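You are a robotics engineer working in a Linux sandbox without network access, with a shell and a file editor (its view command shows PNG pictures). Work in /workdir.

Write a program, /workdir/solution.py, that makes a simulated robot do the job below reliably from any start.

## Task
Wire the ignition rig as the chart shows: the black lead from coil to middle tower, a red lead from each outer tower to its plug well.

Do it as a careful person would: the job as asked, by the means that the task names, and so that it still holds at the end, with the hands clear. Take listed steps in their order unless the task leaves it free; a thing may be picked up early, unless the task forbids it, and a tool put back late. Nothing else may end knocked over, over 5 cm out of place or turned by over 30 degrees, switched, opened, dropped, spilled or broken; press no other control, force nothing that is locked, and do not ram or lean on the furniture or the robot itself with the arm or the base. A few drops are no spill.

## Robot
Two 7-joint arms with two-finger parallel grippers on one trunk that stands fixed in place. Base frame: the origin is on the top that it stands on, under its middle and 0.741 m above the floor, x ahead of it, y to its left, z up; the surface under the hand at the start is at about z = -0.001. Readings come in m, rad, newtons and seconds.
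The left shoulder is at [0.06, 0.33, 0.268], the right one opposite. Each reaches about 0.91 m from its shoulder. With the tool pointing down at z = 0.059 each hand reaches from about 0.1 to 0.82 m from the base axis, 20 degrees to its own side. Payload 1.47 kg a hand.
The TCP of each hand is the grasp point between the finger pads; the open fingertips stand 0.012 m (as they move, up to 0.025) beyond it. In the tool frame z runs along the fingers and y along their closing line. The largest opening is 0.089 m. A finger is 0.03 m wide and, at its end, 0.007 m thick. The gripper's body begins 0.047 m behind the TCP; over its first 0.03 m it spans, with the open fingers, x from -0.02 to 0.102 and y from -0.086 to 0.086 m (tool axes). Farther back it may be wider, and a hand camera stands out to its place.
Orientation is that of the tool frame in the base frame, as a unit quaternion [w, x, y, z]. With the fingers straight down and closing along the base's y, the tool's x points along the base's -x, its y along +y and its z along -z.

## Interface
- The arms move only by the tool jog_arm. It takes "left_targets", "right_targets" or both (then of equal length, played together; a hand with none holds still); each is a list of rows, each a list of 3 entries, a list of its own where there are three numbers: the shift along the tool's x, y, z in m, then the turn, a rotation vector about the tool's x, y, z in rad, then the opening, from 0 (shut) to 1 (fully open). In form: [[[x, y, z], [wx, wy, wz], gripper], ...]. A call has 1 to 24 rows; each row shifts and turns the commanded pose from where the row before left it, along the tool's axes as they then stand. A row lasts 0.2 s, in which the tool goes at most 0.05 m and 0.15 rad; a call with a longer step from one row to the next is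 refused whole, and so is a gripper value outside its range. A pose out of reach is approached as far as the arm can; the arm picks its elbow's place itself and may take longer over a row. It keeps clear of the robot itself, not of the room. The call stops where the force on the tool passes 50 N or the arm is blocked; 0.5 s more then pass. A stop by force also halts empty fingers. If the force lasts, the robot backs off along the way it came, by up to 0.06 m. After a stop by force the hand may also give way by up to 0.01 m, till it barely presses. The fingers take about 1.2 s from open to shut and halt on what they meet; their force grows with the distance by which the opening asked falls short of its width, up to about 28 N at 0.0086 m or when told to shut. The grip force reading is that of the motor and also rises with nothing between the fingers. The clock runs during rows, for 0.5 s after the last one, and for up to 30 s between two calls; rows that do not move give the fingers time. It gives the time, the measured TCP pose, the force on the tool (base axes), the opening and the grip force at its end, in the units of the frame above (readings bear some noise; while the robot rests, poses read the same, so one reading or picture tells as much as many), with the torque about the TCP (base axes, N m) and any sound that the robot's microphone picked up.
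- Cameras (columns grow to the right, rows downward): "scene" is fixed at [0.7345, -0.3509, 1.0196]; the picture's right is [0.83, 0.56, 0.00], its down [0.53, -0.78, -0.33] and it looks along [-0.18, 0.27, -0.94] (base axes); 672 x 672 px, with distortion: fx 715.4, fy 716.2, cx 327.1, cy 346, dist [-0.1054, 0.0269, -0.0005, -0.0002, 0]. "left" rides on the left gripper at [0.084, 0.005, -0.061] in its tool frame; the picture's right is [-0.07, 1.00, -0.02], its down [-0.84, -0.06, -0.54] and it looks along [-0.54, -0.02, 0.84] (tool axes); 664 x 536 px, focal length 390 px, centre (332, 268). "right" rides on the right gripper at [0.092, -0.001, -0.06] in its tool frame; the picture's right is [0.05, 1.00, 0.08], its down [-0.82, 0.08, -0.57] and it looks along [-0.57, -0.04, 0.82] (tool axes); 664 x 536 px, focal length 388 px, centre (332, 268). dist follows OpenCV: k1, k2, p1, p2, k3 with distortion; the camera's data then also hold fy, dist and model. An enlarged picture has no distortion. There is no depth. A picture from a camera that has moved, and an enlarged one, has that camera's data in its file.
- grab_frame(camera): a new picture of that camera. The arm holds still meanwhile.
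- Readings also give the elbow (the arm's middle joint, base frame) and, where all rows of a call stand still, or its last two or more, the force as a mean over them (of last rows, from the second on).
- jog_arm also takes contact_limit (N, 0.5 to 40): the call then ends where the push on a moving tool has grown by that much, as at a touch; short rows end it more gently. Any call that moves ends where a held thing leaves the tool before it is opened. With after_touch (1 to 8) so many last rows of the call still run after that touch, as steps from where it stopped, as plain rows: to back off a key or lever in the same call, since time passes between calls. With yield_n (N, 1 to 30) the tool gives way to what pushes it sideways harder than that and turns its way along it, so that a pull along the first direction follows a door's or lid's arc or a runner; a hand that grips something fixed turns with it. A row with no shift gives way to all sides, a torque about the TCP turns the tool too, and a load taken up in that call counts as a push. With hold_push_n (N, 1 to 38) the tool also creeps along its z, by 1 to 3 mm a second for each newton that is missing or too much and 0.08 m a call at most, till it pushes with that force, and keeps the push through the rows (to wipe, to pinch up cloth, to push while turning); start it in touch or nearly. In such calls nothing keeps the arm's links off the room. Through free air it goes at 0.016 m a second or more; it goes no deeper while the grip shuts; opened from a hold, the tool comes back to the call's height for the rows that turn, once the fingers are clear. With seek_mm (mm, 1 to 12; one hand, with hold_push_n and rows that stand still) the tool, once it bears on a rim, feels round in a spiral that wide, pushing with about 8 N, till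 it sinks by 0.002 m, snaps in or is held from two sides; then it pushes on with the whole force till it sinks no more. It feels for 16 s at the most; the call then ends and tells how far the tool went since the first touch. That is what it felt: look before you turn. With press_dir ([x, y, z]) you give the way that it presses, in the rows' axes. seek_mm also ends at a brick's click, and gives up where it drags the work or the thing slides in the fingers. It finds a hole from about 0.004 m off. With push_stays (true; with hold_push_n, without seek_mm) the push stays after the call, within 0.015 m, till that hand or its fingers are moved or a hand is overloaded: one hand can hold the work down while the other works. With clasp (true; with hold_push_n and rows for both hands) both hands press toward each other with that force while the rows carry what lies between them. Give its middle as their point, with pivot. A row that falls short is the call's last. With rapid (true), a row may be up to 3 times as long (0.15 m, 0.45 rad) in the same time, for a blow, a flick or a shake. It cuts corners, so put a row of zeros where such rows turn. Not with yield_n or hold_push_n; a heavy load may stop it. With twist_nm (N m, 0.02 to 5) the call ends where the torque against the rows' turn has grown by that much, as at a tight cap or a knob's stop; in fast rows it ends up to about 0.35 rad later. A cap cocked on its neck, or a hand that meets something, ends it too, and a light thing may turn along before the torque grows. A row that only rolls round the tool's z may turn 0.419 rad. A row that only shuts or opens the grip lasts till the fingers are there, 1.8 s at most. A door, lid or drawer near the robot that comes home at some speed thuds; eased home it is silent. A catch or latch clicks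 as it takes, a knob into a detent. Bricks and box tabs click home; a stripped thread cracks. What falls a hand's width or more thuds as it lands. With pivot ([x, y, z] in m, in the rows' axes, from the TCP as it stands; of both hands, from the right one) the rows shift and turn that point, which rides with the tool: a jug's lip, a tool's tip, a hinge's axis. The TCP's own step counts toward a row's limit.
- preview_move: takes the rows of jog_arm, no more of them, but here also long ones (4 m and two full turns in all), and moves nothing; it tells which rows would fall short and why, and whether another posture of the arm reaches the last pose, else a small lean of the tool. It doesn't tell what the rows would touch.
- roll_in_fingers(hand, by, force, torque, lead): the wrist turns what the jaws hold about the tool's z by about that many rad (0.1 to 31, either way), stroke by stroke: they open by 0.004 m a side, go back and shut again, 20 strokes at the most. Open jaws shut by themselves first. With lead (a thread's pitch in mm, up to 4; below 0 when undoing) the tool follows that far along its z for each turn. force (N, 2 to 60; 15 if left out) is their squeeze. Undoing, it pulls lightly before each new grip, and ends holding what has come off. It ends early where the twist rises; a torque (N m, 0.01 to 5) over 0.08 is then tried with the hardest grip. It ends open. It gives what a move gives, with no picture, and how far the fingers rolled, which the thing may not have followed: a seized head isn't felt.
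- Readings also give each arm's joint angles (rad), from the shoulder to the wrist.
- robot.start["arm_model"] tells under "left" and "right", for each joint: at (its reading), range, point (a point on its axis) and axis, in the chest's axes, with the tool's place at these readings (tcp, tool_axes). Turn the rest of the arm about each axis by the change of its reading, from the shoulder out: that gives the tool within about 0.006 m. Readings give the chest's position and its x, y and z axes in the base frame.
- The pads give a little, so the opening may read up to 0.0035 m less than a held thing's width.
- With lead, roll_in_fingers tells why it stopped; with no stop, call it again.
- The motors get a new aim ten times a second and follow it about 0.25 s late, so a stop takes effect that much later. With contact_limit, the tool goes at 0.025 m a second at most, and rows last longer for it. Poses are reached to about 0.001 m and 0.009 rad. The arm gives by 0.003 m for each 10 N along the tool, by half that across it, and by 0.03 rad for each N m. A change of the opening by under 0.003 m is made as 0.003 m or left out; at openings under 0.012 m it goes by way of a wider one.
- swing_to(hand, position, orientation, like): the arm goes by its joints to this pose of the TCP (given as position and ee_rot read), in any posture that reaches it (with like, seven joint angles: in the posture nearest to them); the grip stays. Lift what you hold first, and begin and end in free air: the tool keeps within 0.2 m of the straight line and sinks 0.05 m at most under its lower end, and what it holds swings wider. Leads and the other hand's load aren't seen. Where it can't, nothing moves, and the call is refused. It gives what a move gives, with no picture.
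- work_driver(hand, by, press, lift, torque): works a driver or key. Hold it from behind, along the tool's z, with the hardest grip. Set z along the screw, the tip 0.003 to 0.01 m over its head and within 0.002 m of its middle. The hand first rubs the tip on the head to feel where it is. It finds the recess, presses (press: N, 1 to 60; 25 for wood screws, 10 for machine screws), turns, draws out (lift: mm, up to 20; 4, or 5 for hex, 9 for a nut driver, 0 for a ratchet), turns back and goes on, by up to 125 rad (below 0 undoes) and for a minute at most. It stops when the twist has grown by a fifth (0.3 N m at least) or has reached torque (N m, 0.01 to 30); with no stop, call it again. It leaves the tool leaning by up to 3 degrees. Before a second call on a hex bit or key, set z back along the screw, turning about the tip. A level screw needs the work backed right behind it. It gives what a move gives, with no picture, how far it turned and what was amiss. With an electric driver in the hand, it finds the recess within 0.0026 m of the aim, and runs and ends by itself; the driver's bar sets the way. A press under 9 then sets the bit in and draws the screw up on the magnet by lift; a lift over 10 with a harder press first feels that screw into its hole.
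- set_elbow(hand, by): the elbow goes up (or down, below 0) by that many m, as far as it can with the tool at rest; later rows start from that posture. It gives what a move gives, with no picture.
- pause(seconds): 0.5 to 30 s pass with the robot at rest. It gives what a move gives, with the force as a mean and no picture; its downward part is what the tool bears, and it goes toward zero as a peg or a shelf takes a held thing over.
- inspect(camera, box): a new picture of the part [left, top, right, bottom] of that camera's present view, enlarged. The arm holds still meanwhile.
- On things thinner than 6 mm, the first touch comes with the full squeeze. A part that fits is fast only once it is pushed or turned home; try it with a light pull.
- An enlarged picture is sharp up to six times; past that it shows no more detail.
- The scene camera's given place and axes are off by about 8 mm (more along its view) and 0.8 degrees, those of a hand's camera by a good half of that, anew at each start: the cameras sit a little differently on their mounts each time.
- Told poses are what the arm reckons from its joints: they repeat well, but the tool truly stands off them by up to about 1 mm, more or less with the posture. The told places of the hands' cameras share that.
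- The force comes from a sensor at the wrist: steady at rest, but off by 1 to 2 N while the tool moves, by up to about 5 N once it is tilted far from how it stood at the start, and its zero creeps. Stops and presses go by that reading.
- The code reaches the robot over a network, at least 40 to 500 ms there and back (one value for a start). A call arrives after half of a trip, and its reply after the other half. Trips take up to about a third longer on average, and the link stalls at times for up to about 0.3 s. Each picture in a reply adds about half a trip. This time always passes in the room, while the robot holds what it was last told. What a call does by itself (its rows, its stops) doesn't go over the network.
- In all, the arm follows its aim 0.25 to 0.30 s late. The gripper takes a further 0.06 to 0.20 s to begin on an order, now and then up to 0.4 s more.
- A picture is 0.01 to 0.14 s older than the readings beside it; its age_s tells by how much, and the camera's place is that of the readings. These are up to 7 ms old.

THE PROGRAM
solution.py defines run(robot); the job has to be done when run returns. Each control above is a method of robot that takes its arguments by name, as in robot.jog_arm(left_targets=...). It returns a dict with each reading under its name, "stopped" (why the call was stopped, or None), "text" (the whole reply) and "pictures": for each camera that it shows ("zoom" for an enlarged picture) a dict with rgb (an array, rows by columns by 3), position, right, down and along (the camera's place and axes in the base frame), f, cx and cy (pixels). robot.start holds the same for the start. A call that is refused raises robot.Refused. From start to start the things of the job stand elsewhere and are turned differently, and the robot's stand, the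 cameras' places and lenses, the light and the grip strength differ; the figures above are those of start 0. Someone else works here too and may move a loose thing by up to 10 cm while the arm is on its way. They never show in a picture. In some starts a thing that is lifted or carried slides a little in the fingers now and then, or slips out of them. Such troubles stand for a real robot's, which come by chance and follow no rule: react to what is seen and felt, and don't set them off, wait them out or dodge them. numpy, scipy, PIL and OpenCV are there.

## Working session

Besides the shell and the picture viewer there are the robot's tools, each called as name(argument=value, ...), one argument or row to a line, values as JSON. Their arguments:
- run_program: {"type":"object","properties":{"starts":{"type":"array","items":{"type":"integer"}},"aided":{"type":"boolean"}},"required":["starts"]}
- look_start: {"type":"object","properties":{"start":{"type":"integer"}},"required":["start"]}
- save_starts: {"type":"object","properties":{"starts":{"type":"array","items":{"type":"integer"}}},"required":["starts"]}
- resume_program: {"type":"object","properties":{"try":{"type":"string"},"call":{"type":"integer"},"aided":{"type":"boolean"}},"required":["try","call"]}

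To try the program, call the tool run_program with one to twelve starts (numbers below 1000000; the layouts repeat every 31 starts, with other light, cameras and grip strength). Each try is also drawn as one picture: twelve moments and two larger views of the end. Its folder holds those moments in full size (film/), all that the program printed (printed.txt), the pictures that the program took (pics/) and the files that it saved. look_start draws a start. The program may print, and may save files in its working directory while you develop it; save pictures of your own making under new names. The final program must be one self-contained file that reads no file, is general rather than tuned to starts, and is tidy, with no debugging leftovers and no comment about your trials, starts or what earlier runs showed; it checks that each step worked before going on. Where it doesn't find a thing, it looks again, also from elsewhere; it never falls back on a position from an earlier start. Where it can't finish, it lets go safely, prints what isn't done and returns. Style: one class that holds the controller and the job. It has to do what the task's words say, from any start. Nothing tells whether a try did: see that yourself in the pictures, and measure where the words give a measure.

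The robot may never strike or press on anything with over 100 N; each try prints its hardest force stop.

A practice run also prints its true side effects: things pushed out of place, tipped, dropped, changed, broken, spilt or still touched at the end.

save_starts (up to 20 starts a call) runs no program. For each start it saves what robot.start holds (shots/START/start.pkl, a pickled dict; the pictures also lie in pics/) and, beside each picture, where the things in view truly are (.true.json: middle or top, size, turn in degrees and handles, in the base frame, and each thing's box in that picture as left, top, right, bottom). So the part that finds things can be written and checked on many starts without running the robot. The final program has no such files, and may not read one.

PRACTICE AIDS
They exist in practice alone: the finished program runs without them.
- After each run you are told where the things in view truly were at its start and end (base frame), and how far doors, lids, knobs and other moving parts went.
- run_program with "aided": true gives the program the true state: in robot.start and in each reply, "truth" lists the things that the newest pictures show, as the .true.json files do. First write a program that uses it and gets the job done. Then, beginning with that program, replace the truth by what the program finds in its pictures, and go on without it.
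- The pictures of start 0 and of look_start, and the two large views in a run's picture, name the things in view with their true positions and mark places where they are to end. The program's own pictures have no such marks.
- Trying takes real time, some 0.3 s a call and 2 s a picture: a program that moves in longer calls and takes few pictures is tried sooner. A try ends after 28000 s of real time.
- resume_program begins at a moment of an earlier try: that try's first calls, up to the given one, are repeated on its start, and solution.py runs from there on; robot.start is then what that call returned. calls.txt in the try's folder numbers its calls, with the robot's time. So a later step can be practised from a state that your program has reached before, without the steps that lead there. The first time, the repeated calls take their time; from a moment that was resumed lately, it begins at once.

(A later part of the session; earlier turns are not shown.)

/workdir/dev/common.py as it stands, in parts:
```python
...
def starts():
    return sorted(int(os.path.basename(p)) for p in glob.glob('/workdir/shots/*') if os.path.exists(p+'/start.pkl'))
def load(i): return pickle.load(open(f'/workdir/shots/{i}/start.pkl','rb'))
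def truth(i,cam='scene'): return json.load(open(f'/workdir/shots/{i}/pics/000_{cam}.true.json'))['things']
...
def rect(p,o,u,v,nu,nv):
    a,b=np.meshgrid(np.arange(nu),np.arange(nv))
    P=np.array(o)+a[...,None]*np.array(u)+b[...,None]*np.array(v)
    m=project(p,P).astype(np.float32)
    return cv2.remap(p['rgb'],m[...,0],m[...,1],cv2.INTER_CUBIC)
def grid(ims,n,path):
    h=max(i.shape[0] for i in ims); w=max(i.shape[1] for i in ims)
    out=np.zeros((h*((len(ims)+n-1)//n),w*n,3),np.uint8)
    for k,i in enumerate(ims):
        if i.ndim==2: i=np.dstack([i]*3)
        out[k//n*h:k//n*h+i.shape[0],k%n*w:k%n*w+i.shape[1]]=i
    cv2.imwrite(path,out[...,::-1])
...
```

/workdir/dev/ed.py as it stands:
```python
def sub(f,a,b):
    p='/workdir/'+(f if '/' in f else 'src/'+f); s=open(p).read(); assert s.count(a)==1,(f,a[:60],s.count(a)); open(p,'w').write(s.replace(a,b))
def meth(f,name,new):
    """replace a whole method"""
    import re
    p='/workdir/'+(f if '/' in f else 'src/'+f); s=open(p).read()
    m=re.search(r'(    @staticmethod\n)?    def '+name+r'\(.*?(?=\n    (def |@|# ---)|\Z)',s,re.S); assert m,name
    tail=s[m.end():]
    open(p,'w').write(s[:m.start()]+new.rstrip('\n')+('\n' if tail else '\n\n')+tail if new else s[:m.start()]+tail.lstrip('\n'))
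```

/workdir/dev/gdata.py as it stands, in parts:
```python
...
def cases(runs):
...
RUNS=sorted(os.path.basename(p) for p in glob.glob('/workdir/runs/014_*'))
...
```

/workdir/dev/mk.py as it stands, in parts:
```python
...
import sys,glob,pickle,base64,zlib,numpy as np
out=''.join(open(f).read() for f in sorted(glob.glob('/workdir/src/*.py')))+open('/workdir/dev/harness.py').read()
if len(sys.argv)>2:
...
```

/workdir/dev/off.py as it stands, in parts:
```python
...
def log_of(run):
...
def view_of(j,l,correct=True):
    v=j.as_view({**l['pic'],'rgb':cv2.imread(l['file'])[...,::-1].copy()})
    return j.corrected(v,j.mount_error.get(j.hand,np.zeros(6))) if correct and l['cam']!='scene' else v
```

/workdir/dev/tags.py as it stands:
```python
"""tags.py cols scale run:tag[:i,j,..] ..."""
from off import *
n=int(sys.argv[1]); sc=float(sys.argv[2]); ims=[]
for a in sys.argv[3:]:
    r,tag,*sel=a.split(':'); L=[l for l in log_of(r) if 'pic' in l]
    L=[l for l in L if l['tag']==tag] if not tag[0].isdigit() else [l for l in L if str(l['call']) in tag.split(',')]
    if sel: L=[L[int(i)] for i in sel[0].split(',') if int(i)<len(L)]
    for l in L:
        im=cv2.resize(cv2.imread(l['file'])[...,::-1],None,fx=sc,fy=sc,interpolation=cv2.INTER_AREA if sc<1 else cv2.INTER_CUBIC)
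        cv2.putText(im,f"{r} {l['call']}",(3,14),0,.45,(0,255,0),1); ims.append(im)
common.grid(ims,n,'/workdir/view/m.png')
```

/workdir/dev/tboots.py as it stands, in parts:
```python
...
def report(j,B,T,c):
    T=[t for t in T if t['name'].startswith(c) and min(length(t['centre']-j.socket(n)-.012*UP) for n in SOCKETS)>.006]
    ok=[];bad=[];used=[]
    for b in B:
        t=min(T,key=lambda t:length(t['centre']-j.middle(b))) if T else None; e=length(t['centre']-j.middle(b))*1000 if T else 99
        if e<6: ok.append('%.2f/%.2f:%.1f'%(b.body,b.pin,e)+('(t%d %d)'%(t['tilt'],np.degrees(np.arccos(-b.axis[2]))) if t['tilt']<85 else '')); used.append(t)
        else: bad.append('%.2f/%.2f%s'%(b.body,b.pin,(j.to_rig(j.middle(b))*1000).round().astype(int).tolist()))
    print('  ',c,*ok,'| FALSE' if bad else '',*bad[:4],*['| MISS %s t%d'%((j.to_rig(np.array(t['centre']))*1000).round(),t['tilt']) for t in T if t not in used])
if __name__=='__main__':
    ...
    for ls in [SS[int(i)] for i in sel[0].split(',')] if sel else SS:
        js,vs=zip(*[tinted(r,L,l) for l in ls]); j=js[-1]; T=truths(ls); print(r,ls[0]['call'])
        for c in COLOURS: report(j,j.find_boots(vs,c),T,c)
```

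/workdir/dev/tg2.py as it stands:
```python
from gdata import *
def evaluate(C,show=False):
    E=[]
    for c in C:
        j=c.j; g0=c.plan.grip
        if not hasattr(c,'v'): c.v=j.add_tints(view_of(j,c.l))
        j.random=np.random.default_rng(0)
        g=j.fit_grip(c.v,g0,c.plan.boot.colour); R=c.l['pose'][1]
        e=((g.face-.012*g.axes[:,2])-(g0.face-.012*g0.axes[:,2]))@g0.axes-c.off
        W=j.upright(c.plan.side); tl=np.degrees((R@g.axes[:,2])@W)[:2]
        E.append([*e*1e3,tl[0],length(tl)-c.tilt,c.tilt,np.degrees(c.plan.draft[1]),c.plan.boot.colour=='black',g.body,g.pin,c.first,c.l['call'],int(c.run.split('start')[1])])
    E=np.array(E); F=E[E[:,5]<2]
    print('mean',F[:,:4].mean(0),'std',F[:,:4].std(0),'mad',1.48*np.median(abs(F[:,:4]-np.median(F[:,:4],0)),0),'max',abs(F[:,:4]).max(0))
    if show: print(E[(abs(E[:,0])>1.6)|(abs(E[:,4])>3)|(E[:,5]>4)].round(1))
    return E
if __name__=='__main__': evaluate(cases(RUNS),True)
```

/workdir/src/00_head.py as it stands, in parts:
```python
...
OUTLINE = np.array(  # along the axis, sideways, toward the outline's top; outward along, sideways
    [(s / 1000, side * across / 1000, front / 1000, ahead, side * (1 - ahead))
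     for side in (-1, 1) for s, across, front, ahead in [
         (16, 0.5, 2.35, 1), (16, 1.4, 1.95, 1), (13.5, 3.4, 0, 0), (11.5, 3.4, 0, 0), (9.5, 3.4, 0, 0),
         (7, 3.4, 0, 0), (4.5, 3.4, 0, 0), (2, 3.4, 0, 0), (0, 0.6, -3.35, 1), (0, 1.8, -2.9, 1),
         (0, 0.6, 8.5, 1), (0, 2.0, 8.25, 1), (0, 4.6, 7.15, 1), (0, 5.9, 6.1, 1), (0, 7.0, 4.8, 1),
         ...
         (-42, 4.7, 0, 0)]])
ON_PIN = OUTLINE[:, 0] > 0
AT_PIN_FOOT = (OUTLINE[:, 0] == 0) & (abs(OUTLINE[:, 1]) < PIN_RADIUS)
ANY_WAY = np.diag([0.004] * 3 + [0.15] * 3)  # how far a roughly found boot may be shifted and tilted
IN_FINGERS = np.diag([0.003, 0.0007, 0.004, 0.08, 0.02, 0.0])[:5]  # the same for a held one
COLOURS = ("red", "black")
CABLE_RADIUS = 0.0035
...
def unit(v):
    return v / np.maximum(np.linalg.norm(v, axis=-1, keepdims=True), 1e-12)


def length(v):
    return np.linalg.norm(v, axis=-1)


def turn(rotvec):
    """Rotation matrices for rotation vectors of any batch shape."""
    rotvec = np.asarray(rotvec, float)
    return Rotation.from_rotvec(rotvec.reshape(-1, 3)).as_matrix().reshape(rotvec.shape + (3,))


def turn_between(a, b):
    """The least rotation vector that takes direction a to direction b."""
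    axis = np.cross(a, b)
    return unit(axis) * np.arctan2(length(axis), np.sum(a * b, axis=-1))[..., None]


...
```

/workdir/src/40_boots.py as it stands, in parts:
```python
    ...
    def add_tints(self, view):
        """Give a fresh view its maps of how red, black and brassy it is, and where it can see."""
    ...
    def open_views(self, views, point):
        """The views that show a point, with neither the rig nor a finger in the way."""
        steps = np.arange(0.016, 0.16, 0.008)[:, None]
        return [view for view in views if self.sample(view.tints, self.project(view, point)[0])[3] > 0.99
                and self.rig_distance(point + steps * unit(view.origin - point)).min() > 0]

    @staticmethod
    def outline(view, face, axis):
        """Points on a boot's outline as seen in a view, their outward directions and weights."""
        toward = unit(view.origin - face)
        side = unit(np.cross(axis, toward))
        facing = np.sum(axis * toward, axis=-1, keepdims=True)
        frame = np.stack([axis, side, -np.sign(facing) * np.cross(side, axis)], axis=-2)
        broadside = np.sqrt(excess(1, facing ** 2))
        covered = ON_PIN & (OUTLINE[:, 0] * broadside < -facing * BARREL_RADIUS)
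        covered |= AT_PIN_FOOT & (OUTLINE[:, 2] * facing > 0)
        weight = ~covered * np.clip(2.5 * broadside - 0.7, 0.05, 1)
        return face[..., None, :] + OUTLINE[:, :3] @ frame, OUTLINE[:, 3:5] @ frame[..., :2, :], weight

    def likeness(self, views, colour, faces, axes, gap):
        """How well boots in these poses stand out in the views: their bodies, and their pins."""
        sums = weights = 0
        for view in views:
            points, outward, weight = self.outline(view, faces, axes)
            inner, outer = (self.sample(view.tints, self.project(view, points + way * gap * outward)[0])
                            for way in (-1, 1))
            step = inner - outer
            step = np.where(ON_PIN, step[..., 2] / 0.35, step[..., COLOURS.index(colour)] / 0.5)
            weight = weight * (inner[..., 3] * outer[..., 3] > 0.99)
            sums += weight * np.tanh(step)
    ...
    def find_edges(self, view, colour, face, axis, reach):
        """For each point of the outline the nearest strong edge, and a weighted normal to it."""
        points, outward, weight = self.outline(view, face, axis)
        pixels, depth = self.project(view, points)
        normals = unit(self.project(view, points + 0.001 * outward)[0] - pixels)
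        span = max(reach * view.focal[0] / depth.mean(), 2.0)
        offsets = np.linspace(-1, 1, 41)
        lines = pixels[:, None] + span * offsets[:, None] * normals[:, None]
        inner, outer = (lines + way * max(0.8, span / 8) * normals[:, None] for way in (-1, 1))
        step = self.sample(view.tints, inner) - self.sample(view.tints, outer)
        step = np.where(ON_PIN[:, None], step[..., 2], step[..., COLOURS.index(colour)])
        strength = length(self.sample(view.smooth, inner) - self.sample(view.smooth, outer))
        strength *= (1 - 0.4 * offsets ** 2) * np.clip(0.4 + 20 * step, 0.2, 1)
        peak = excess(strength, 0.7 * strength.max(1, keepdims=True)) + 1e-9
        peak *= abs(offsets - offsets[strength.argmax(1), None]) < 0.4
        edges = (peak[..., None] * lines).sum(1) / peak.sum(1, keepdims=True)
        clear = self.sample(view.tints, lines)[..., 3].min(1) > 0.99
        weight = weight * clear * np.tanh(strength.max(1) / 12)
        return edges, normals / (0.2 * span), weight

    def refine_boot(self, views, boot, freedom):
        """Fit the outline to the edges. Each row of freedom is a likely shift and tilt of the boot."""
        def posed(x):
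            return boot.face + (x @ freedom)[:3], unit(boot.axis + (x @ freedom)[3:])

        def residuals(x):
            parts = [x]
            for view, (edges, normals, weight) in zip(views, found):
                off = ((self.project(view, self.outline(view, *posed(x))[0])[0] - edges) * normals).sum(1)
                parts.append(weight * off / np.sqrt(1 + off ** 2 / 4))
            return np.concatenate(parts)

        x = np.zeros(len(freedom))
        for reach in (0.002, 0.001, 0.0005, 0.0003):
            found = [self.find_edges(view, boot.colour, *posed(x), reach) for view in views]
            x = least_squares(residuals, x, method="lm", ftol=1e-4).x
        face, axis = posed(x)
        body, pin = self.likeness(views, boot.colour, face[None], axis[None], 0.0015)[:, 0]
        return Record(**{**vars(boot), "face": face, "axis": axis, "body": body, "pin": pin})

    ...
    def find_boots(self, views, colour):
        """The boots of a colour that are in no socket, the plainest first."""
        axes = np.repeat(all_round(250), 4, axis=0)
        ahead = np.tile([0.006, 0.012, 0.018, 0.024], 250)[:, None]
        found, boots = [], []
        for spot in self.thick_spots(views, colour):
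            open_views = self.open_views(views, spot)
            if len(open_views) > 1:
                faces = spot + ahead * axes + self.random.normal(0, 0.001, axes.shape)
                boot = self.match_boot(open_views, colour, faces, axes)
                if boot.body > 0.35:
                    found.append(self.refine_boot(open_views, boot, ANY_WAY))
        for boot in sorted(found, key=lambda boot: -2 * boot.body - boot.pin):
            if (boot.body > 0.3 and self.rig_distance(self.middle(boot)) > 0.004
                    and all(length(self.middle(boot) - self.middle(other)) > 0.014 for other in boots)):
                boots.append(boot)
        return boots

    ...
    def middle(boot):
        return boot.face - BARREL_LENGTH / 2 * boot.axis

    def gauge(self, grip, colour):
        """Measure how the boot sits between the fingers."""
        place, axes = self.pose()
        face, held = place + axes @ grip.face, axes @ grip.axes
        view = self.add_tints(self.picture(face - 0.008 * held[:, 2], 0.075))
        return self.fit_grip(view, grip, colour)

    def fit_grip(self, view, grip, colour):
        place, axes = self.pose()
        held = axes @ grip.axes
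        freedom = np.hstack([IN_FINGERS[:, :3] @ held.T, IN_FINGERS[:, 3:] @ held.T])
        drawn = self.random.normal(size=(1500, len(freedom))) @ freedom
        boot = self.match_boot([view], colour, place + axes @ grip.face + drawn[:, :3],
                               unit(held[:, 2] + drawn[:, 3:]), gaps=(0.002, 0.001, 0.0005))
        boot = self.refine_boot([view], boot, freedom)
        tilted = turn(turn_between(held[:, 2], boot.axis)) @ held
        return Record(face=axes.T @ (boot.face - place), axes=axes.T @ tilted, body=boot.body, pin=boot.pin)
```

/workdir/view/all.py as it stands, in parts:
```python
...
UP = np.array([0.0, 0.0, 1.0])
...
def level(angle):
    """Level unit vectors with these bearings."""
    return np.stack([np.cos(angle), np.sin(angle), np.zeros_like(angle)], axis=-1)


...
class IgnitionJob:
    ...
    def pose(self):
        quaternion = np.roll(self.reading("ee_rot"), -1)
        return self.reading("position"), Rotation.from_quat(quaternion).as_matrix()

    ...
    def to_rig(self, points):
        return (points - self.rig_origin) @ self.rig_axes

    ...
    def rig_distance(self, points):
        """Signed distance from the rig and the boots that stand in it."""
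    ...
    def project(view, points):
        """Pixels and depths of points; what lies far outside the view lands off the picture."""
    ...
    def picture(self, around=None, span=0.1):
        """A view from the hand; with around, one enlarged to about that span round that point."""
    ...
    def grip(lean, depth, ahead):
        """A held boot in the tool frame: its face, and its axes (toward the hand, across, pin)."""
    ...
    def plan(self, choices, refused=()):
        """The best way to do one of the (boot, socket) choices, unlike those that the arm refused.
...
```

```bash
cd /workdir && cp -r src view/src_014 && cat > /tmp/e1.py <<'EOF'
import sys; sys.path.insert(0,'/workdir/dev')
from ed import *
sub('00_head.py','''IN_FINGERS = np.diag([0.003, 0.0007, 0.004, 0.08, 0.02, 0.0])[:5]  # the same for a held one
''','''IN_FINGERS = np.array([  # the same for a held one, in its own axes
    (0.001, 0, 0, 0, 0, 0), (0, 0.0007, 0, 0, 0, 0), (0, 0, 0.003, 0, 0, 0),
    (0.0015, 0, 0, 0.1, 0, 0), (0, 0, 0, 0, 0.02, 0)])
''')
sub('00_head.py','''ON_PIN = OUTLINE[:, 0] > 0
''','''ON_PIN, AT_PIN_TIP = OUTLINE[:, 0] > 0, OUTLINE[:, 0] > 0.015
''')
sub('40_boots.py','''        weight = weight * clear * np.tanh(strength.max(1) / 12)
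''','''        weight = weight * clear * np.tanh(strength.max(1) / 12) * np.where(AT_PIN_TIP, 0.2, 0.5)
''')
meth('40_boots.py','refine_boot','''    @staticmethod
    def posed(boot, change):
        return boot.face + change[..., :3], unit(boot.axis + change[..., 3:])

    def refine_boot(self, views, boot, freedom, guess=0.0, reaches=(0.002, 0.001, 0.0005, 0.0003)):
        """Fit the outline to the edges. Each row of freedom is a likely shift and tilt of the boot."""
        def residuals(x):
            parts = [x]
            for view, (edges, normals, weight) in zip(views, found):
                pixels = self.project(view, self.outline(view, *self.posed(boot, x @ freedom))[0])[0]
                off = ((pixels - edges) * normals).sum(1)
                parts.append(weight * off / np.sqrt(1 + off ** 2 / 4))
            return np.concatenate(parts)

        x = guess + np.zeros(len(freedom))
        face, axis = self.posed(boot, x @ freedom)
        for reach in reaches:
            found = [self.find_edges(view, boot.colour, face, axis, reach) for view in views]
            x = least_squares(residuals, x, method="lm", ftol=1e-4).x
            face, axis = self.posed(boot, x @ freedom)
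        body, pin = self.likeness(views, boot.colour, face[None], axis[None], 0.0015)[:, 0]
        return Record(**{**vars(boot), "face": face, "axis": axis, "body": body, "pin": pin})
''')
meth('40_boots.py','fit_grip','')
meth('40_boots.py','gauge','''    def gauge(self, grip, colour):
        """Measure how the boot sits between the fingers."""
        place, axes = self.pose()
        held = axes @ grip.axes
        meant = Record(colour=colour, face=place + axes @ grip.face, axis=held[:, 2])
        view = self.add_tints(self.picture(meant.face - 0.008 * meant.axis, 0.075))
        view.tints[..., 3] = 1
        freedom = np.hstack([IN_FINGERS[:, :3] @ held.T, IN_FINGERS[:, 3:] @ held.T])
        guess = np.zeros(len(freedom))
        for gap, spread in ((0.0015, 1.0), (0.0006, 0.4), (0.0003, 0.2)):
            drawn = self.random.normal(guess, spread, (1500, len(guess)))
            likeness = self.likeness([view], colour, *self.posed(meant, drawn @ freedom), gap)
            guess = drawn[(70 * likeness.sum(0) - length(drawn) ** 2).argmax()]
        boot = self.refine_boot([view], meant, freedom, guess, (0.0007, 0.0004, 0.0003))
        tilted = turn(turn_between(meant.axis, boot.axis)) @ held
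        return Record(face=axes.T @ (boot.face - place), axes=axes.T @ tilted, body=boot.body, pin=boot.pin)
''')
sub('dev/tg2.py','''        if not hasattr(c,'v'): c.v=j.add_tints(view_of(j,c.l))
''','''        j.picture=lambda *a,c=c,j=j: view_of(j,c.l)
        if not hasattr(c.plan,'draft'): c.plan.draft=np.zeros(3)
''')
sub('dev/tg2.py','j.fit_grip(c.v,g0,c.plan.boot.colour)','j.gauge(g0,c.plan.boot.colour)')
sub('dev/tg2.py',"evaluate(cases(RUNS),True)","E=evaluate(cases(RUNS+['012_start0','012_start2']),True); print(np.sort(E[:,8])[:10],np.sort(E[:,9])[:10])")
EOF
python /tmp/e1.py && tail -5 src/40_boots.py && cd dev && OMP_NUM_THREADS=1 python tg2.py
```

```text
            guess = drawn[(70 * likeness.sum(0) - length(drawn) ** 2).argmax()]
        boot = self.refine_boot([view], meant, freedom, guess, (0.0007, 0.0004, 0.0003))
        tilted = turn(turn_between(meant.axis, boot.axis)) @ held
        return Record(face=axes.T @ (boot.face - place), axes=axes.T @ tilted, body=boot.body, pin=boot.pin)

mean [ 0.059 -0.098 -0.024  0.199] std [0.506 0.346 0.432 0.826] mad [0.454 0.32  0.478 0.489] max [1.283 0.904 1.146 4.069]
[[ -0.6  -0.2   0.4 -10.2  -0.8  11.   47.7   0.    0.9   0.8   0.  202.    0. ]
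 [  0.3  -0.2   0.5  24.4  -0.5  25.   28.8   0.    0.9   0.8   0.  467.    0. ]
 [ -0.5   0.3   0.6   8.7  -0.2   9.   36.    0.    0.7   0.8   0.  155.   12. ]
 [  0.2  -0.5   0.2   4.1   3.1   1.    0.    1.    0.6   0.8   1.   40.    0. ]
 [ -1.1  -0.4  -0.8   4.2  -7.7  12.    0.    1.    0.6   0.8   0.   44.    0. ]
 [ -6.7  -1.3  10.8  11.8 -84.2  96.    0.    1.    0.3   0.    0.   48.    0. ]
 [ -0.1  -0.3   0.7   6.7  -0.3   7.    0.    0.    0.7   0.8   0.  203.    0. ]
 [ -0.4   0.4   0.4 -19.9  13.9   6.    0.    0.    0.6   0.8   0.  207.    0. ]
 [  0.1   0.3  -0.4   8.2   0.3   8.    0.    0.    0.9   0.8   1.  264.    0. ]
 [ -0.9  -0.2  -0.3  14.8  -0.2  15.    0.    0.    0.9   0.8   0.  327.    0. ]
 [  0.5   0.2   0.6   5.4  -0.5   6.    0.    1.    0.7   0.8   0.   82.    2. ]]
[0.292 0.588 0.595 0.597 0.611 0.63  0.649 0.664 0.672 0.677] [0.    0.441 0.465 0.512 0.557 0.571 0.62  0.665 0.697 0.729]
```

```bash
cd /workdir/dev && (OMP_NUM_THREADS=1 timeout 550 python tboots.py 014_start0 014_start2 014_start3 > /tmp/tb1.txt 2>&1 & OMP_NUM_THREADS=1 timeout 550 python tboots.py 014_start1 014_start9 014_start12 > /tmp/tb2.txt 2>&1; wait); cat /tmp/tb1.txt | grep -v '^   black *$' | cut -c1-230
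```

```text
014_start0 22
   red 0.89/0.78:0.7 0.87/0.74:0.9 0.86/0.72:1.4 0.86/0.71:0.6 0.88/0.68:0.5 0.88/0.65:0.5 0.84/0.66:1.7 0.85/0.64:1.7 
   black 0.84/0.67:0.6 0.82/0.71:0.8 | FALSE 0.42/0.41[156, 101, 21] 0.37/0.00[-402, -79, 94] 0.33/0.00[-208, 44, 30] 0.31/-0.00[27, 30, 82]
014_start0 59
   red 0.87/0.70:0.9 0.85/0.72:0.6 0.86/0.70:0.5 0.86/0.66:0.5 0.81/0.70:0.7 0.84/0.62:1.3 0.78/0.74:1.0 0.83/0.64:1.6 | FALSE 0.37/0.21[-129, 232, 13]
   black 0.81/0.81:0.7(t47 46) | FALSE 0.54/0.04[172, -139, 9] 0.43/-0.00[-392, -77, 102] 0.35/0.00[-414, -137, 81] 0.35/0.00[-415, -84, 26]
014_start0 78
   red 0.87/0.74:0.5 0.87/0.68:0.6 0.84/0.67:1.4 0.82/0.66:1.4 0.85/0.58:0.8 0.79/0.68:0.7 0.76/0.70:1.1 0.81/0.57:0.7 | FALSE 0.42/0.20[-135, 235, 3] 0.35/0.00[-141, 165, -1]
   black 0.54/0.66:1.0(t46 45) | FALSE 0.49/0.00[-332, -252, 133] 0.39/0.03[-334, -220, 157] 0.38/0.01[-184, -226, 156] 0.33/0.04[-331, -152, 192] | MISS [ -4. 209. 127.] t46
014_start0 132
   red 0.89/0.71:1.0 0.87/0.75:0.9 0.88/0.71:0.6 0.86/0.72:0.9 0.87/0.70:0.4 0.86/0.65:1.8 0.85/0.65:1.8 0.79/0.75:1.0 | FALSE 0.43/0.43[-135, 231, 2]
   black | FALSE 0.53/0.04[175, -142, 5] 0.52/0.04[182, -153, -5] 0.36/0.06[152, -98, 64] 0.38/-0.00[158, 2, 134]
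014_start0 170
   red 0.87/0.75:1.0 0.89/0.72:1.1 0.88/0.67:0.5 0.85/0.65:1.4 0.84/0.65:1.6 0.78/0.74:1.1 0.79/0.40:1.8(t9 9) | FALSE 0.44/0.38[-137, 231, 4] 0.49/0.00[371, 23, 141] 0.40/-0.00[-137, 158, 5] 0.35/0.00[449, -19, 71]
   black | FALSE 0.53/0.41[151, 9, 151] 0.60/-0.03[93, 3, 165] 0.53/0.02[182, -154, -5] 0.49/-0.02[91, 6, 189]
014_start0 217
   red 0.89/0.72:1.1 0.87/0.74:0.7 0.88/0.70:0.7 0.86/0.67:1.7 0.84/0.66:1.7 0.77/0.72:0.9 | FALSE 0.43/0.42[-135, 230, 4] 0.35/0.00[105, -3, 158]
   black | FALSE 0.52/0.04[179, -149, -1] 0.45/-0.01[-431, -15, 7] 0.38/0.08[147, -105, 63] 0.36/0.07[178, 15, 125]
014_start0 253
   red 0.88/0.76:0.4 0.88/0.70:0.4 0.86/0.65:1.7 0.78/0.79:1.0 0.84/0.66:1.5 | FALSE 0.43/0.38[-136, 231, 2] 0.39/0.00[106, -1, 161] 0.33/0.13[96, -27, 145] 0.38/-0.00[117, 152, 4]
   black | FALSE 0.47/0.00[155, -3, 141] 0.39/0.02[-474, -115, -10] 0.30/0.17[103, -71, 119] 0.33/0.08[-426, -9, 11]
014_start0 290
   red 0.89/0.72:0.6 0.88/0.71:0.3 0.85/0.67:2.1 0.84/0.66:2.0 | FALSE 0.44/0.43[-135, 231, 1] 0.39/0.25[-117, -1, 158] 0.35/0.25[110, 8, 150] 0.38/0.15[103, 10, 165]
   black | FALSE 0.41/0.06[179, 14, 123] 0.40/0.05[-438, -28, 2] 0.37/-0.00[27, 30, 83] 0.36/0.00[-206, 41, 25]
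014_start0 324
   red 0.89/0.71:0.6 0.85/0.70:1.5(t53 50) 0.86/0.68:1.7 | FALSE 0.36/0.28[94, 12, 136] 0.42/0.09[76, 17, 188] 0.40/0.04[114, -41, 136] 0.35/0.13[70, -8, 182]
   black | FALSE 0.41/0.01[-445, -51, -3] 0.40/0.00[-384, 8, 99] 0.40/0.00[225, -41, 30] 0.36/0.01[-448, -78, -3]
014_start0 360
   red 0.89/0.70:0.6 0.86/0.68:1.6 | FALSE 0.44/0.43[-135, 231, 2] 0.40/0.26[-118, 0, 160] 0.48/-0.01[-84, 16, 170] 0.42/0.00[-53, 10, 163]
   black | FALSE 0.39/0.15[-392, -75, 100] 0.45/0.00[154, 2, 136] 0.45/-0.02[-424, -13, 20] 0.44/0.00[134, -70, 110]
014_start0 383
   red 0.89/0.71:0.8 0.85/0.69:0.6 | FALSE 0.54/-0.01[-83, 16, 172] 0.42/0.22[-133, 234, 3] 0.47/-0.00[-45, 2, 146] 0.39/0.04[124, 4, 96]
   black | FALSE 0.53/0.00[219, -20, 116] 0.45/0.00[255, -32, 29] 0.34/0.07[179, 13, 126] 0.36/0.00[12, 41, 27]
014_start0 418
   red 0.86/0.62:0.6(t53 53) | FALSE 0.44/0.16[78, -10, 178] 0.41/0.15[94, -38, 160] 0.47/0.01[-50, 4, 155] 0.45/-0.01[-86, 11, 168]
   black | FALSE 0.45/0.05[-419, -13, 18] 0.42/0.06[-408, -9, 29] 0.42/0.04[-435, -30, 4] 0.40/0.03[-402, -23, 37]
014_start2 22
   red 0.87/0.57:1.4 0.84/0.58:1.3 0.82/0.52:1.2 0.82/0.49:2.3 0.82/0.47:1.3 0.80/0.44:1.9 0.75/0.32:1.3 0.75/0.28:2.2 
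   black 0.77/0.61:0.8 0.73/0.40:1.7 | FALSE 0.41/-0.01[410, -31, -3] 0.32/0.15[418, -41, -8] 0.30/0.10[-475, -207, 60]
014_start2 55
   red 0.86/0.62:1.5 0.84/0.56:1.0 0.83/0.55:1.3 0.81/0.48:2.3 0.80/0.45:2.0 0.77/0.36:1.4 0.78/0.32:1.6 0.76/0.28:2.2 
   black 0.76/0.79:0.8(t47 42) | FALSE 0.37/0.06[-475, -211, 57] 0.39/0.03[414, -34, -2] 0.40/-0.07[111, -82, 178] 0.36/-0.01[409, -102, -2]
014_start2 118
   red 0.85/0.62:1.4 0.85/0.56:1.2 0.85/0.56:1.3 0.83/0.57:1.1 0.81/0.46:2.1 0.80/0.42:1.9 0.78/0.34:1.5 0.76/0.28:2.0 | FALSE 0.45/-0.06[305, 207, 8]
   black | FALSE 0.65/0.00[113, -108, 169] 0.42/0.07[63, 11, 185] 0.41/-0.01[408, -31, 3] 0.31/0.04[-473, -205, 62]
014_start2 151
   red 0.87/0.65:1.1 0.88/0.61:0.7 0.83/0.65:0.7 0.77/0.62:1.5(t15 15) 0.78/0.36:1.5 0.76/0.34:1.4 0.74/0.30:2.0 | FALSE 0.45/0.10[87, -19, 142]
   black | FALSE 0.49/0.08[476, 227, 80] 0.46/-0.01[454, 262, 55] 0.47/-0.03[451, 236, 87] 0.42/0.03[222, -165, 24]
014_start2 200
   red 0.85/0.60:1.5 0.83/0.62:1.1 0.85/0.57:0.7 0.80/0.43:2.2 0.78/0.36:2.0 0.76/0.30:2.2 
   black | FALSE 0.58/0.00[114, -109, 152] 0.42/-0.01[408, -32, 2] 0.39/0.03[64, 7, 181]
014_start2 235
   red 0.85/0.64:0.8 0.81/0.61:1.0 0.77/0.52:0.8 0.77/0.37:1.8 0.75/0.31:2.1 | FALSE 0.45/0.05[80, -15, 169] 0.47/0.00[106, 123, 14] 0.43/0.01[74, -15, 186]
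   black | FALSE 0.50/0.00[99, 4, 184] 0.50/-0.02[114, -74, 177] 0.44/-0.00[409, -32, 2] 0.38/0.01[197, 4, 167]
014_start2 270
   red 0.85/0.64:1.3 0.84/0.60:0.7 0.78/0.38:1.5 0.76/0.35:2.4 | FALSE 0.46/0.03[81, -14, 173]
   black | FALSE 0.56/0.00[114, -110, 156] 0.34/0.12[413, -35, -8] 0.36/0.05[-486, -223, 48] 0.38/-0.00[407, -30, 3]
014_start2 306
   red 0.83/0.61:0.5 0.71/0.53:2.1(t33 31) 0.76/0.31:2.1 | FALSE 0.50/0.01[68, 28, 156] 0.45/0.04[77, -15, 168] 0.41/0.00[-122, 8, 162]
   black | FALSE 0.62/0.00[112, -128, 158] 0.43/0.00[409, -32, 1] 0.35/0.08[62, 11, 176] 0.36/0.01[197, 3, 168]
014_start2 340
   red 0.83/0.59:0.6 0.76/0.31:2.2 | FALSE 0.45/0.01[80, -13, 182] 0.34/0.12[-155, -135, 53] 0.37/0.00[-149, -49, 39] 0.33/0.06[-152, -126, 72]
   black | FALSE 0.38/-0.01[406, -30, 4] 0.36/0.00[115, -78, 165] 0.34/0.04[-477, -214, 54]
014_start2 377
   red 0.71/0.23:1.1(t11 11) | FALSE 0.40/0.30[-109, -60, 193] 0.40/0.04[76, -15, 167] 0.40/0.02[69, 27, 180] 0.35/0.07[-152, -130, 63]
   black | FALSE 0.38/-0.01[407, -30, 4] 0.33/0.00[-93, 44, 31]
014_start3 22
   red 0.82/0.87:1.0 0.83/0.79:1.7 0.79/0.85:0.9 0.79/0.82:1.3 0.79/0.77:1.5 0.78/0.79:1.1 0.76/0.77:1.4 0.73/0.69:1.3 | FALSE 0.62/0.75[300, 188, 77]
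   black 0.90/0.85:1.4 0.89/0.76:1.7 | FALSE 0.50/0.01[413, 29, -4] 0.38/0.06[423, -64, -2] 0.40/0.01[405, 35, 10] 0.42/-0.04[-472, -212, 55]
014_start3 58
   red 0.81/0.86:1.1 0.80/0.84:1.4 0.80/0.81:1.8 0.80/0.80:1.6 0.79/0.83:1.1 0.78/0.80:1.0 0.76/0.76:1.4 0.72/0.52:2.0 | FALSE 0.63/0.47[318, 199, 26]
   black 0.76/0.82:1.3(t48 47) | FALSE 0.46/-0.00[409, 29, -1] 0.44/0.02[89, 14, 176] 0.39/0.07[437, -75, -13] 0.39/-0.01[-317, -273, 190]
014_start3 109
   red 0.81/0.87:1.1 0.80/0.86:1.4 0.79/0.83:1.2 0.80/0.79:1.6 0.80/0.79:1.5 0.78/0.82:1.0 0.76/0.75:1.5 0.72/0.56:1.7 | FALSE 0.44/0.09[-312, 174, 21]
   black | FALSE 0.52/-0.01[409, 28, -1] 0.38/0.10[-319, -272, 192] 0.44/-0.06[-489, -227, 42] 0.39/0.04[417, -79, -9]
014_start3 143
   red 0.79/0.83:1.2 0.80/0.79:1.7 0.78/0.79:1.1 0.77/0.78:1.5 0.76/0.76:1.5 0.71/0.58:1.6 0.65/0.44:1.5(t9 8) | FALSE 0.62/0.48[318, 199, 29] 0.40/0.53[301, 189, 76]
   black | FALSE 0.44/0.03[424, 31, -5] 0.31/0.17[-323, -282, 189] 0.36/0.02[438, -71, -8] 0.36/0.01[-462, -116, 62]
014_start3 195
   red 0.80/0.85:1.3 0.79/0.83:1.1 0.81/0.79:1.6 0.80/0.79:1.4 0.78/0.82:1.0 0.75/0.75:1.5 | FALSE 0.39/0.46[300, 189, 77] 0.52/0.00[-39, -235, 186] 0.45/0.00[-102, -222, 80]
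   black | FALSE 0.46/0.01[411, 28, -2] 0.43/-0.04[-315, -270, 191] 0.41/-0.06[-483, -222, 47] 0.37/-0.00[422, -67, -1]
014_start3 232
   red 0.79/0.79:1.5 0.77/0.81:1.0 0.76/0.77:1.3 0.60/0.80:1.3(t58 57) 0.67/0.50:1.5 
   black | FALSE 0.42/0.01[409, 30, 0] 0.41/-0.05[-480, -220, 49] 0.35/0.03[404, -56, 7] 0.32/-0.04[-392, -237, 111]
014_start3 270
   red 0.79/0.86:1.4 0.80/0.79:1.5 0.77/0.82:1.1 0.75/0.75:1.3 | FALSE 0.54/0.00[-26, -200, 200] 0.51/0.00[-95, -187, 125] 0.50/0.00[-44, -246, 191] 0.44/0.00[-97, -239, 91]
   black | FALSE 0.50/0.05[-316, -264, 190] 0.41/0.06[420, 35, -3] 0.43/-0.01[-479, -218, 48] 0.41/0.00[405, 31, 2]
014_start3 307
   red 0.79/0.79:0.8 0.68/0.83:1.4 0.67/0.38:1.8(t14 13) | FALSE 0.56/0.00[-35, -174, 218] 0.54/0.00[-93, -231, 102] 0.47/0.00[-35, -211, 204] 0.47/0.00[-91, -213, 111]
   black | FALSE 0.42/0.05[-310, -266, 196] 0.39/0.08[422, 35, -4] 0.35/0.03[410, -26, -8] 0.38/-0.03[-484, -161, 46]
014_start3 341
   red 0.78/0.82:1.5 0.78/0.79:0.9 | FALSE 0.60/0.02[-92, -232, 40] 0.43/0.12[76, -37, 184] 0.47/0.00[-70, -2, 198] 0.42/0.10[67, 25, 160]
   black | FALSE 0.41/0.12[-317, -273, 193] 0.41/0.06[418, 33, -3] 0.42/-0.02[-489, -228, 42] 0.36/0.05[417, -79, -10]
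014_start3 379
   red 0.75/0.70:1.7(t23 22) | FALSE 0.55/0.03[-94, -257, 23] 0.54/0.03[-96, -280, 8] 0.51/0.00[-63, -9, 176] 0.49/0.00[-35, -19, 141]
   black | FALSE 0.51/0.02[-316, -265, 190] 0.42/0.00[407, 30, 1] 0.40/0.01[-459, -114, 64] 0.36/0.08[420, 35, -4]
```

```bash
cd /workdir && cat > /tmp/e2.py <<'EOF'
import sys; sys.path.insert(0,'/workdir/dev')
from ed import *
sub('40_boots.py','''            if (boot.body > 0.3 and self.rig_distance(self.middle(boot)) > 0.004
                    and all(length(self.middle(boot) - self.middle(other)) > 0.014 for other in boots)):
                boots.append(boot)
''','''            middle = self.middle(boot)
            to_others = np.reshape([self.middle(other) - middle for other in boots], (-1, 3))
            seen_alone = sum((length(np.cross(unit(view.origin - middle), to_others)) > 0.012).all()
                             for view in self.open_views(views, middle))
            if boot.body > 0.3 and seen_alone > 1 and self.rig_distance(middle) > 0.004:
                boots.append(boot)
''')
sub('dev/tboots.py',"    print('  ',c,*ok,'| FALSE' if bad else '',*bad[:4],*['| MISS %s t%d'%((j.to_rig(np.array(t['centre']))*1000).round(),t['tilt']) for t in T if t not in used])",
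"""    sc=lambda s:2*float(s[:4])+float(s.split('/')[1][:4])
    if os.environ.get('BRIEF'): ok=[s for s in ok if sc(s)<1.7]; bad=[s for s in bad if sc(s)>1.35]
    miss=['| MISS %s t%d'%((j.to_rig(np.array(t['centre']))*1000).round(),t['tilt']) for t in T if t not in used]
    if ok or bad or miss: print('  ',j.label,c,*ok,'| FALSE' if bad else '',*bad[:4],*miss,flush=True)""")
sub('dev/tboots.py',"print(r,ls[0]['call'])","j.label=(r,ls[0]['call'])")
EOF
python /tmp/e2.py; cd dev; export BRIEF=1 OMP_NUM_THREADS=1; (timeout 550 python tboots.py 014_start0 014_start2 014_start3 > /tmp/tb1.txt 2>&1 & timeout 550 python tboots.py 014_start1 014_start9 014_start12 > /tmp/tb2.txt 2>&1; wait); cat /tmp/tb1.txt /tmp/tb2.txt | cut -c1-230
```

```text
   ('014_start0', 78) black  | MISS [ -4. 209. 127.] t46
   ('014_start0', 170) black | FALSE 0.53/0.41[151, 9, 151]
   ('014_start2', 377) red 0.71/0.23:1.1(t11 11) 
   ('014_start1', 106) red | FALSE 0.48/0.50[-303, 165, 69]
   ('014_start1', 212) red 0.69/0.24:1.5(t4 4) 
   ('014_start12', 259) red 0.58/0.44:1.9(t14 13) 
```

```bash
cd /workdir/dev && python - <<'EOF'
from off import *
ims=[common.load(i)['pictures']['scene']['rgb'] for i in (0,2,26,7,19,13)]
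ims=[cv2.resize(i,(560,560),interpolation=cv2.INTER_AREA) for i in ims]
common.grid(ims,3,'/workdir/view/m.png')
for i in common.starts():
    T={t['name']:t for c in('scene','left','right') for t in common.truth(i,c)}
    ch=[t for n,t in T.items() if 'chart' in n]; rg=T.get('ignition rig')
    print(i,rg and (rg['centre'],rg.get('turn',rg.get('yaw'))),ch and (ch[0]['centre'],ch[0].get('turn',ch[0].get('yaw'))),[n for n in T if not any(k in n for k in('chart','rig','boot','lead'))], common.load(i)['pictures']['scene']['position'])
print(ch)
EOF
```

```text
0 None ([0.469, 0.346, 0.131], 6.0) [] [ 0.735 -0.351  1.02 ]
1 ([0.539, -0.261, 0.057], 5.0) [] [] [ 1.253 -0.593  0.342]
2 ([0.532, 0.21, 0.064], 175.0) [] [] [1.349 0.618 0.92 ]
3 ([0.539, 0.285, 0.062], 177.0) [] [] [1.043 0.683 0.683]
5 ([0.526, -0.341, 0.06], -4.0) ([0.558, 0.213, 0.128], -4.0) ['ignition board'] [ 0.66  -0.458  1.014]
6 ([0.523, 0.229, 0.061], 176.0) [] [] [1.252 0.651 1.042]
7 None ([0.558, 0.269, 0.124], -4.0) [] [ 0.706 -0.417  1.006]
8 ([0.514, -0.211, 0.059], 6.0) [] [] [ 0.457 -0.255  1.053]
9 ([0.559, 0.313, 0.057], 179.0) [] [] [1.    0.635 0.799]
10 None ([0.537, -0.28, 0.127], -180.0) [] [1.086 0.446 0.809]
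11 ([0.538, -0.212, 0.057], 6.0) [] [] [ 1.273 -0.473  0.403]
12 ([0.526, -0.352, 0.063], -8.0) ([0.555, 0.213, 0.131], -6.0) ['ignition board'] [ 0.655 -0.56   1.008]
13 ([0.557, -0.313, 0.056], -1.0) [] [] [ 1.016 -0.671  0.751]
14 ([0.561, -0.273, 0.06], 2.0) [] [] [ 0.472 -0.253  1.047]
15 ([0.574, -0.225, 0.062], 7.0) [] [] [ 0.342 -0.335  0.998]
16 ([0.545, -0.282, 0.061], 2.0) [] [] [ 1.366 -0.929  0.667]
17 None ([0.515, -0.315, 0.125], 176.0) [] [1.2   0.306 0.701]
18 ([0.556, -0.217, 0.062], 6.0) [] [] [ 0.347 -0.27   1.019]
19 None ([0.505, -0.329, 0.129], 174.0) [] [0.794 0.356 0.992]
20 None ([0.564, -0.258, 0.131], -178.0) [] [1.189 0.63  0.635]
21 ([0.524, 0.307, 0.055], -177.0) [] [] [1.109 0.645 0.641]
22 None ([0.562, -0.233, 0.126], -175.0) [] [-0.124  0.404  0.714]
23 None ([0.518, -0.333, 0.131], 173.0) [] [1.136 0.411 0.763]
25 ([0.571, 0.282, 0.063], 177.0) [] [] [-0.155  0.29   0.665]
26 ([0.536, -0.285, 0.059], 3.0) [] [] [ 1.049 -0.59   0.642]
27 ([0.543, -0.253, 0.057], 6.0) [] [] [ 1.355 -0.375  0.416]
28 ([0.554, -0.238, 0.057], 4.0) [] [] [ 0.558 -0.201  1.058]
29 None ([0.488, -0.311, 0.13], 178.0) [] [1.116 0.191 0.823]
30 ([0.549, -0.267, 0.057], 0.0) [] [] [ 1.118 -0.658  0.603]
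[]
```

View /workdir/view/m.png

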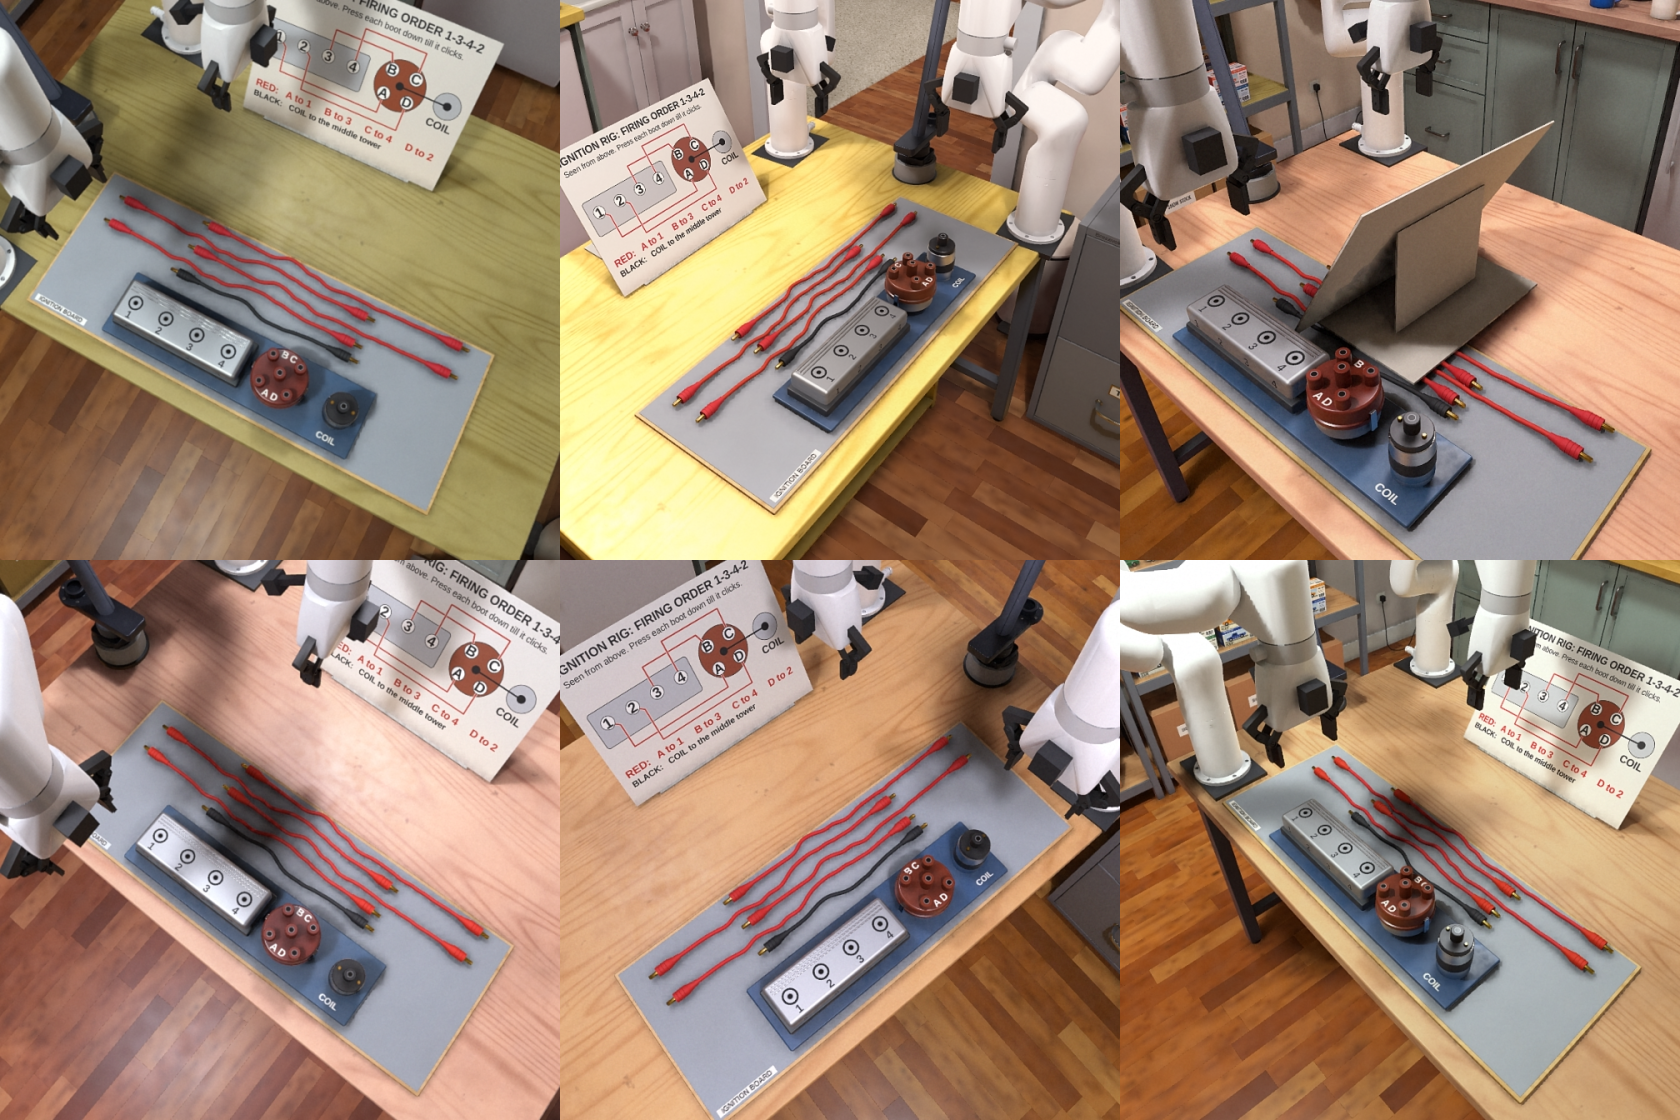

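```bash
cd /workdir/dev && python - <<'EOF'
from off import *
for i in (0,19):
    print([t for c in('scene','left','right') for t in common.truth(i,c) if 'chart' in t['name']])
print(common.load(0)['arm_model']['right']['range'])
# hand views of the chart in run 014
ims=[]
for r in ['014_start0','014_start1','014_start2','014_start3','014_start9','014_start12']:
    for l in log_of(r):
        if 'pic' in l and l['cam']!='scene':
            t=[x for x in l['truth'] or [] if 'chart' in x['name']]
            if t: print(r,l['call'],l['tag'],t[0].get('box'),end='; '); ims.append((r,l['call']))
print(len(ims))
EOF
```

```text
[{'name': 'ignition chart', 'centre': [0.469, 0.346, 0.131], 'size': [0.42, 0.2, 0.265], 'yaw': 6.0, 'tilt': 0, 'foot_top_z': [-0.001, 0.264], 'box': [292, -10, 609, 230]}, {'name': 'ignition chart', 'centre': [0.469, 0.346, 0.131], 'size': [0.42, 0.2, 0.265], 'yaw': 6.0, 'tilt': 0, 'foot_top_z': [-0.001, 0.264], 'box': [475, 0, 664, 492]}, {'name': 'ignition chart', 'centre': [0.469, 0.346, 0.131], 'size': [0.42, 0.2, 0.265], 'yaw': 6.0, 'tilt': 0, 'foot_top_z': [-0.001, 0.264]}]
[{'name': 'ignition chart', 'centre': [0.505, -0.329, 0.129], 'size': [0.42, 0.2, 0.265], 'yaw': 174.0, 'tilt': 0, 'foot_top_z': [-0.003, 0.261], 'box': [-24, -19, 304, 296]}, {'name': 'ignition chart', 'centre': [0.505, -0.329, 0.129], 'size': [0.42, 0.2, 0.265], 'yaw': 174.0, 'tilt': 0, 'foot_top_z': [-0.003, 0.261], 'box': [0, 355, 17, 401]}, {'name': 'ignition chart', 'centre': [0.505, -0.329, 0.129], 'size': [0.42, 0.2, 0.265], 'yaw': 174.0, 'tilt': 0, 'foot_top_z': [-0.003, 0.261], 'box': [0, 0, 223, 463]}]
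[[-3.05433, 3.05433], [-2.02458, 2.05949], [-3.05433, 3.05433], [-0.05236, 3.15905], [-3.05433, 3.05433], [-1.65806, 3.10669], [-3.05433, 3.05433]]
014_start0 22 survey None; 014_start0 25 survey None; 014_start0 59 survey None; 014_start0 62 survey None; 014_start0 78 survey None; 014_start0 81 survey None; 014_start0 90 survey None; 014_start0 94 survey None; 014_start0 97 survey None; 014_start0 132 survey None; 014_start0 135 survey None; 014_start0 170 survey None; 014_start0 173 survey None; 014_start0 217 survey None; 014_start0 220 survey None; 014_start0 253 survey None; 014_start0 256 survey None; 014_start0 290 survey None; 014_start0 293 survey None; 014_start0 324 survey None; 014_start0 327 survey None; 014_start0 360 survey None; 014_start0 363 survey None; 014_start0 383 survey None; 014_start0 386 survey None; 014_start0 418 survey None; 014_start0 421 survey None; 014_start1 73 survey None; 014_start2 22 survey None; 014_start2 28 survey None; 014_start2 31 survey None; 014_start2 61 survey None; 014_start2 64 survey None; 014_start2 124 survey None; 014_start2 127 survey None; 014_start2 157 survey None; 014_start2 160 survey None; 014_start2 163 survey None; 014_start2 167 survey None; 014_start2 206 survey None; 014_start2 209 survey None; 014_start2 241 survey None; 014_start2 244 survey None; 014_start2 276 survey None; 014_start2 279 survey None; 014_start2 312 survey None; 014_start2 315 survey None; 014_start2 346 survey None; 014_start2 349 survey None; 014_start2 383 survey None; 014_start2 386 survey None; 014_start12 25 survey None; 014_start12 75 survey None; 014_start12 111 survey None; 014_start12 190 survey None; 014_start12 222 survey None; 014_start12 262 survey None; 014_start12 294 survey None; 014_start12 329 survey None; 014_start12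 375 survey None; 014_start12 416 survey None; 61
```

```bash
cd /workdir/dev && python tags.py 2 1.0 014_start0:22,25 014_start2:22,28 && cp ../view/m.png ../view/m1.png && python - <<'EOF'
from off import *
ims=[]
for i in (0,19,10,20):
    t=[t for t in common.truth(i) if 'chart' in t['name']][0]; p=common.load(i)['pictures']['scene']
    u=level(np.radians(t['yaw'])); n=np.cross(UP,u); a=np.radians(30); up=np.cos(a)*UP+np.sin(a)*n
    o=np.array([*t['centre'][:2],t['foot_top_z'][0]])-.1*n
    ims.append(common.rect(p,o-.24*u+.33*up,u*.0006,-up*.0006,800,600))
common.grid(ims,2,'/workdir/view/m.png')
EOF
```

```text
(no output)
```

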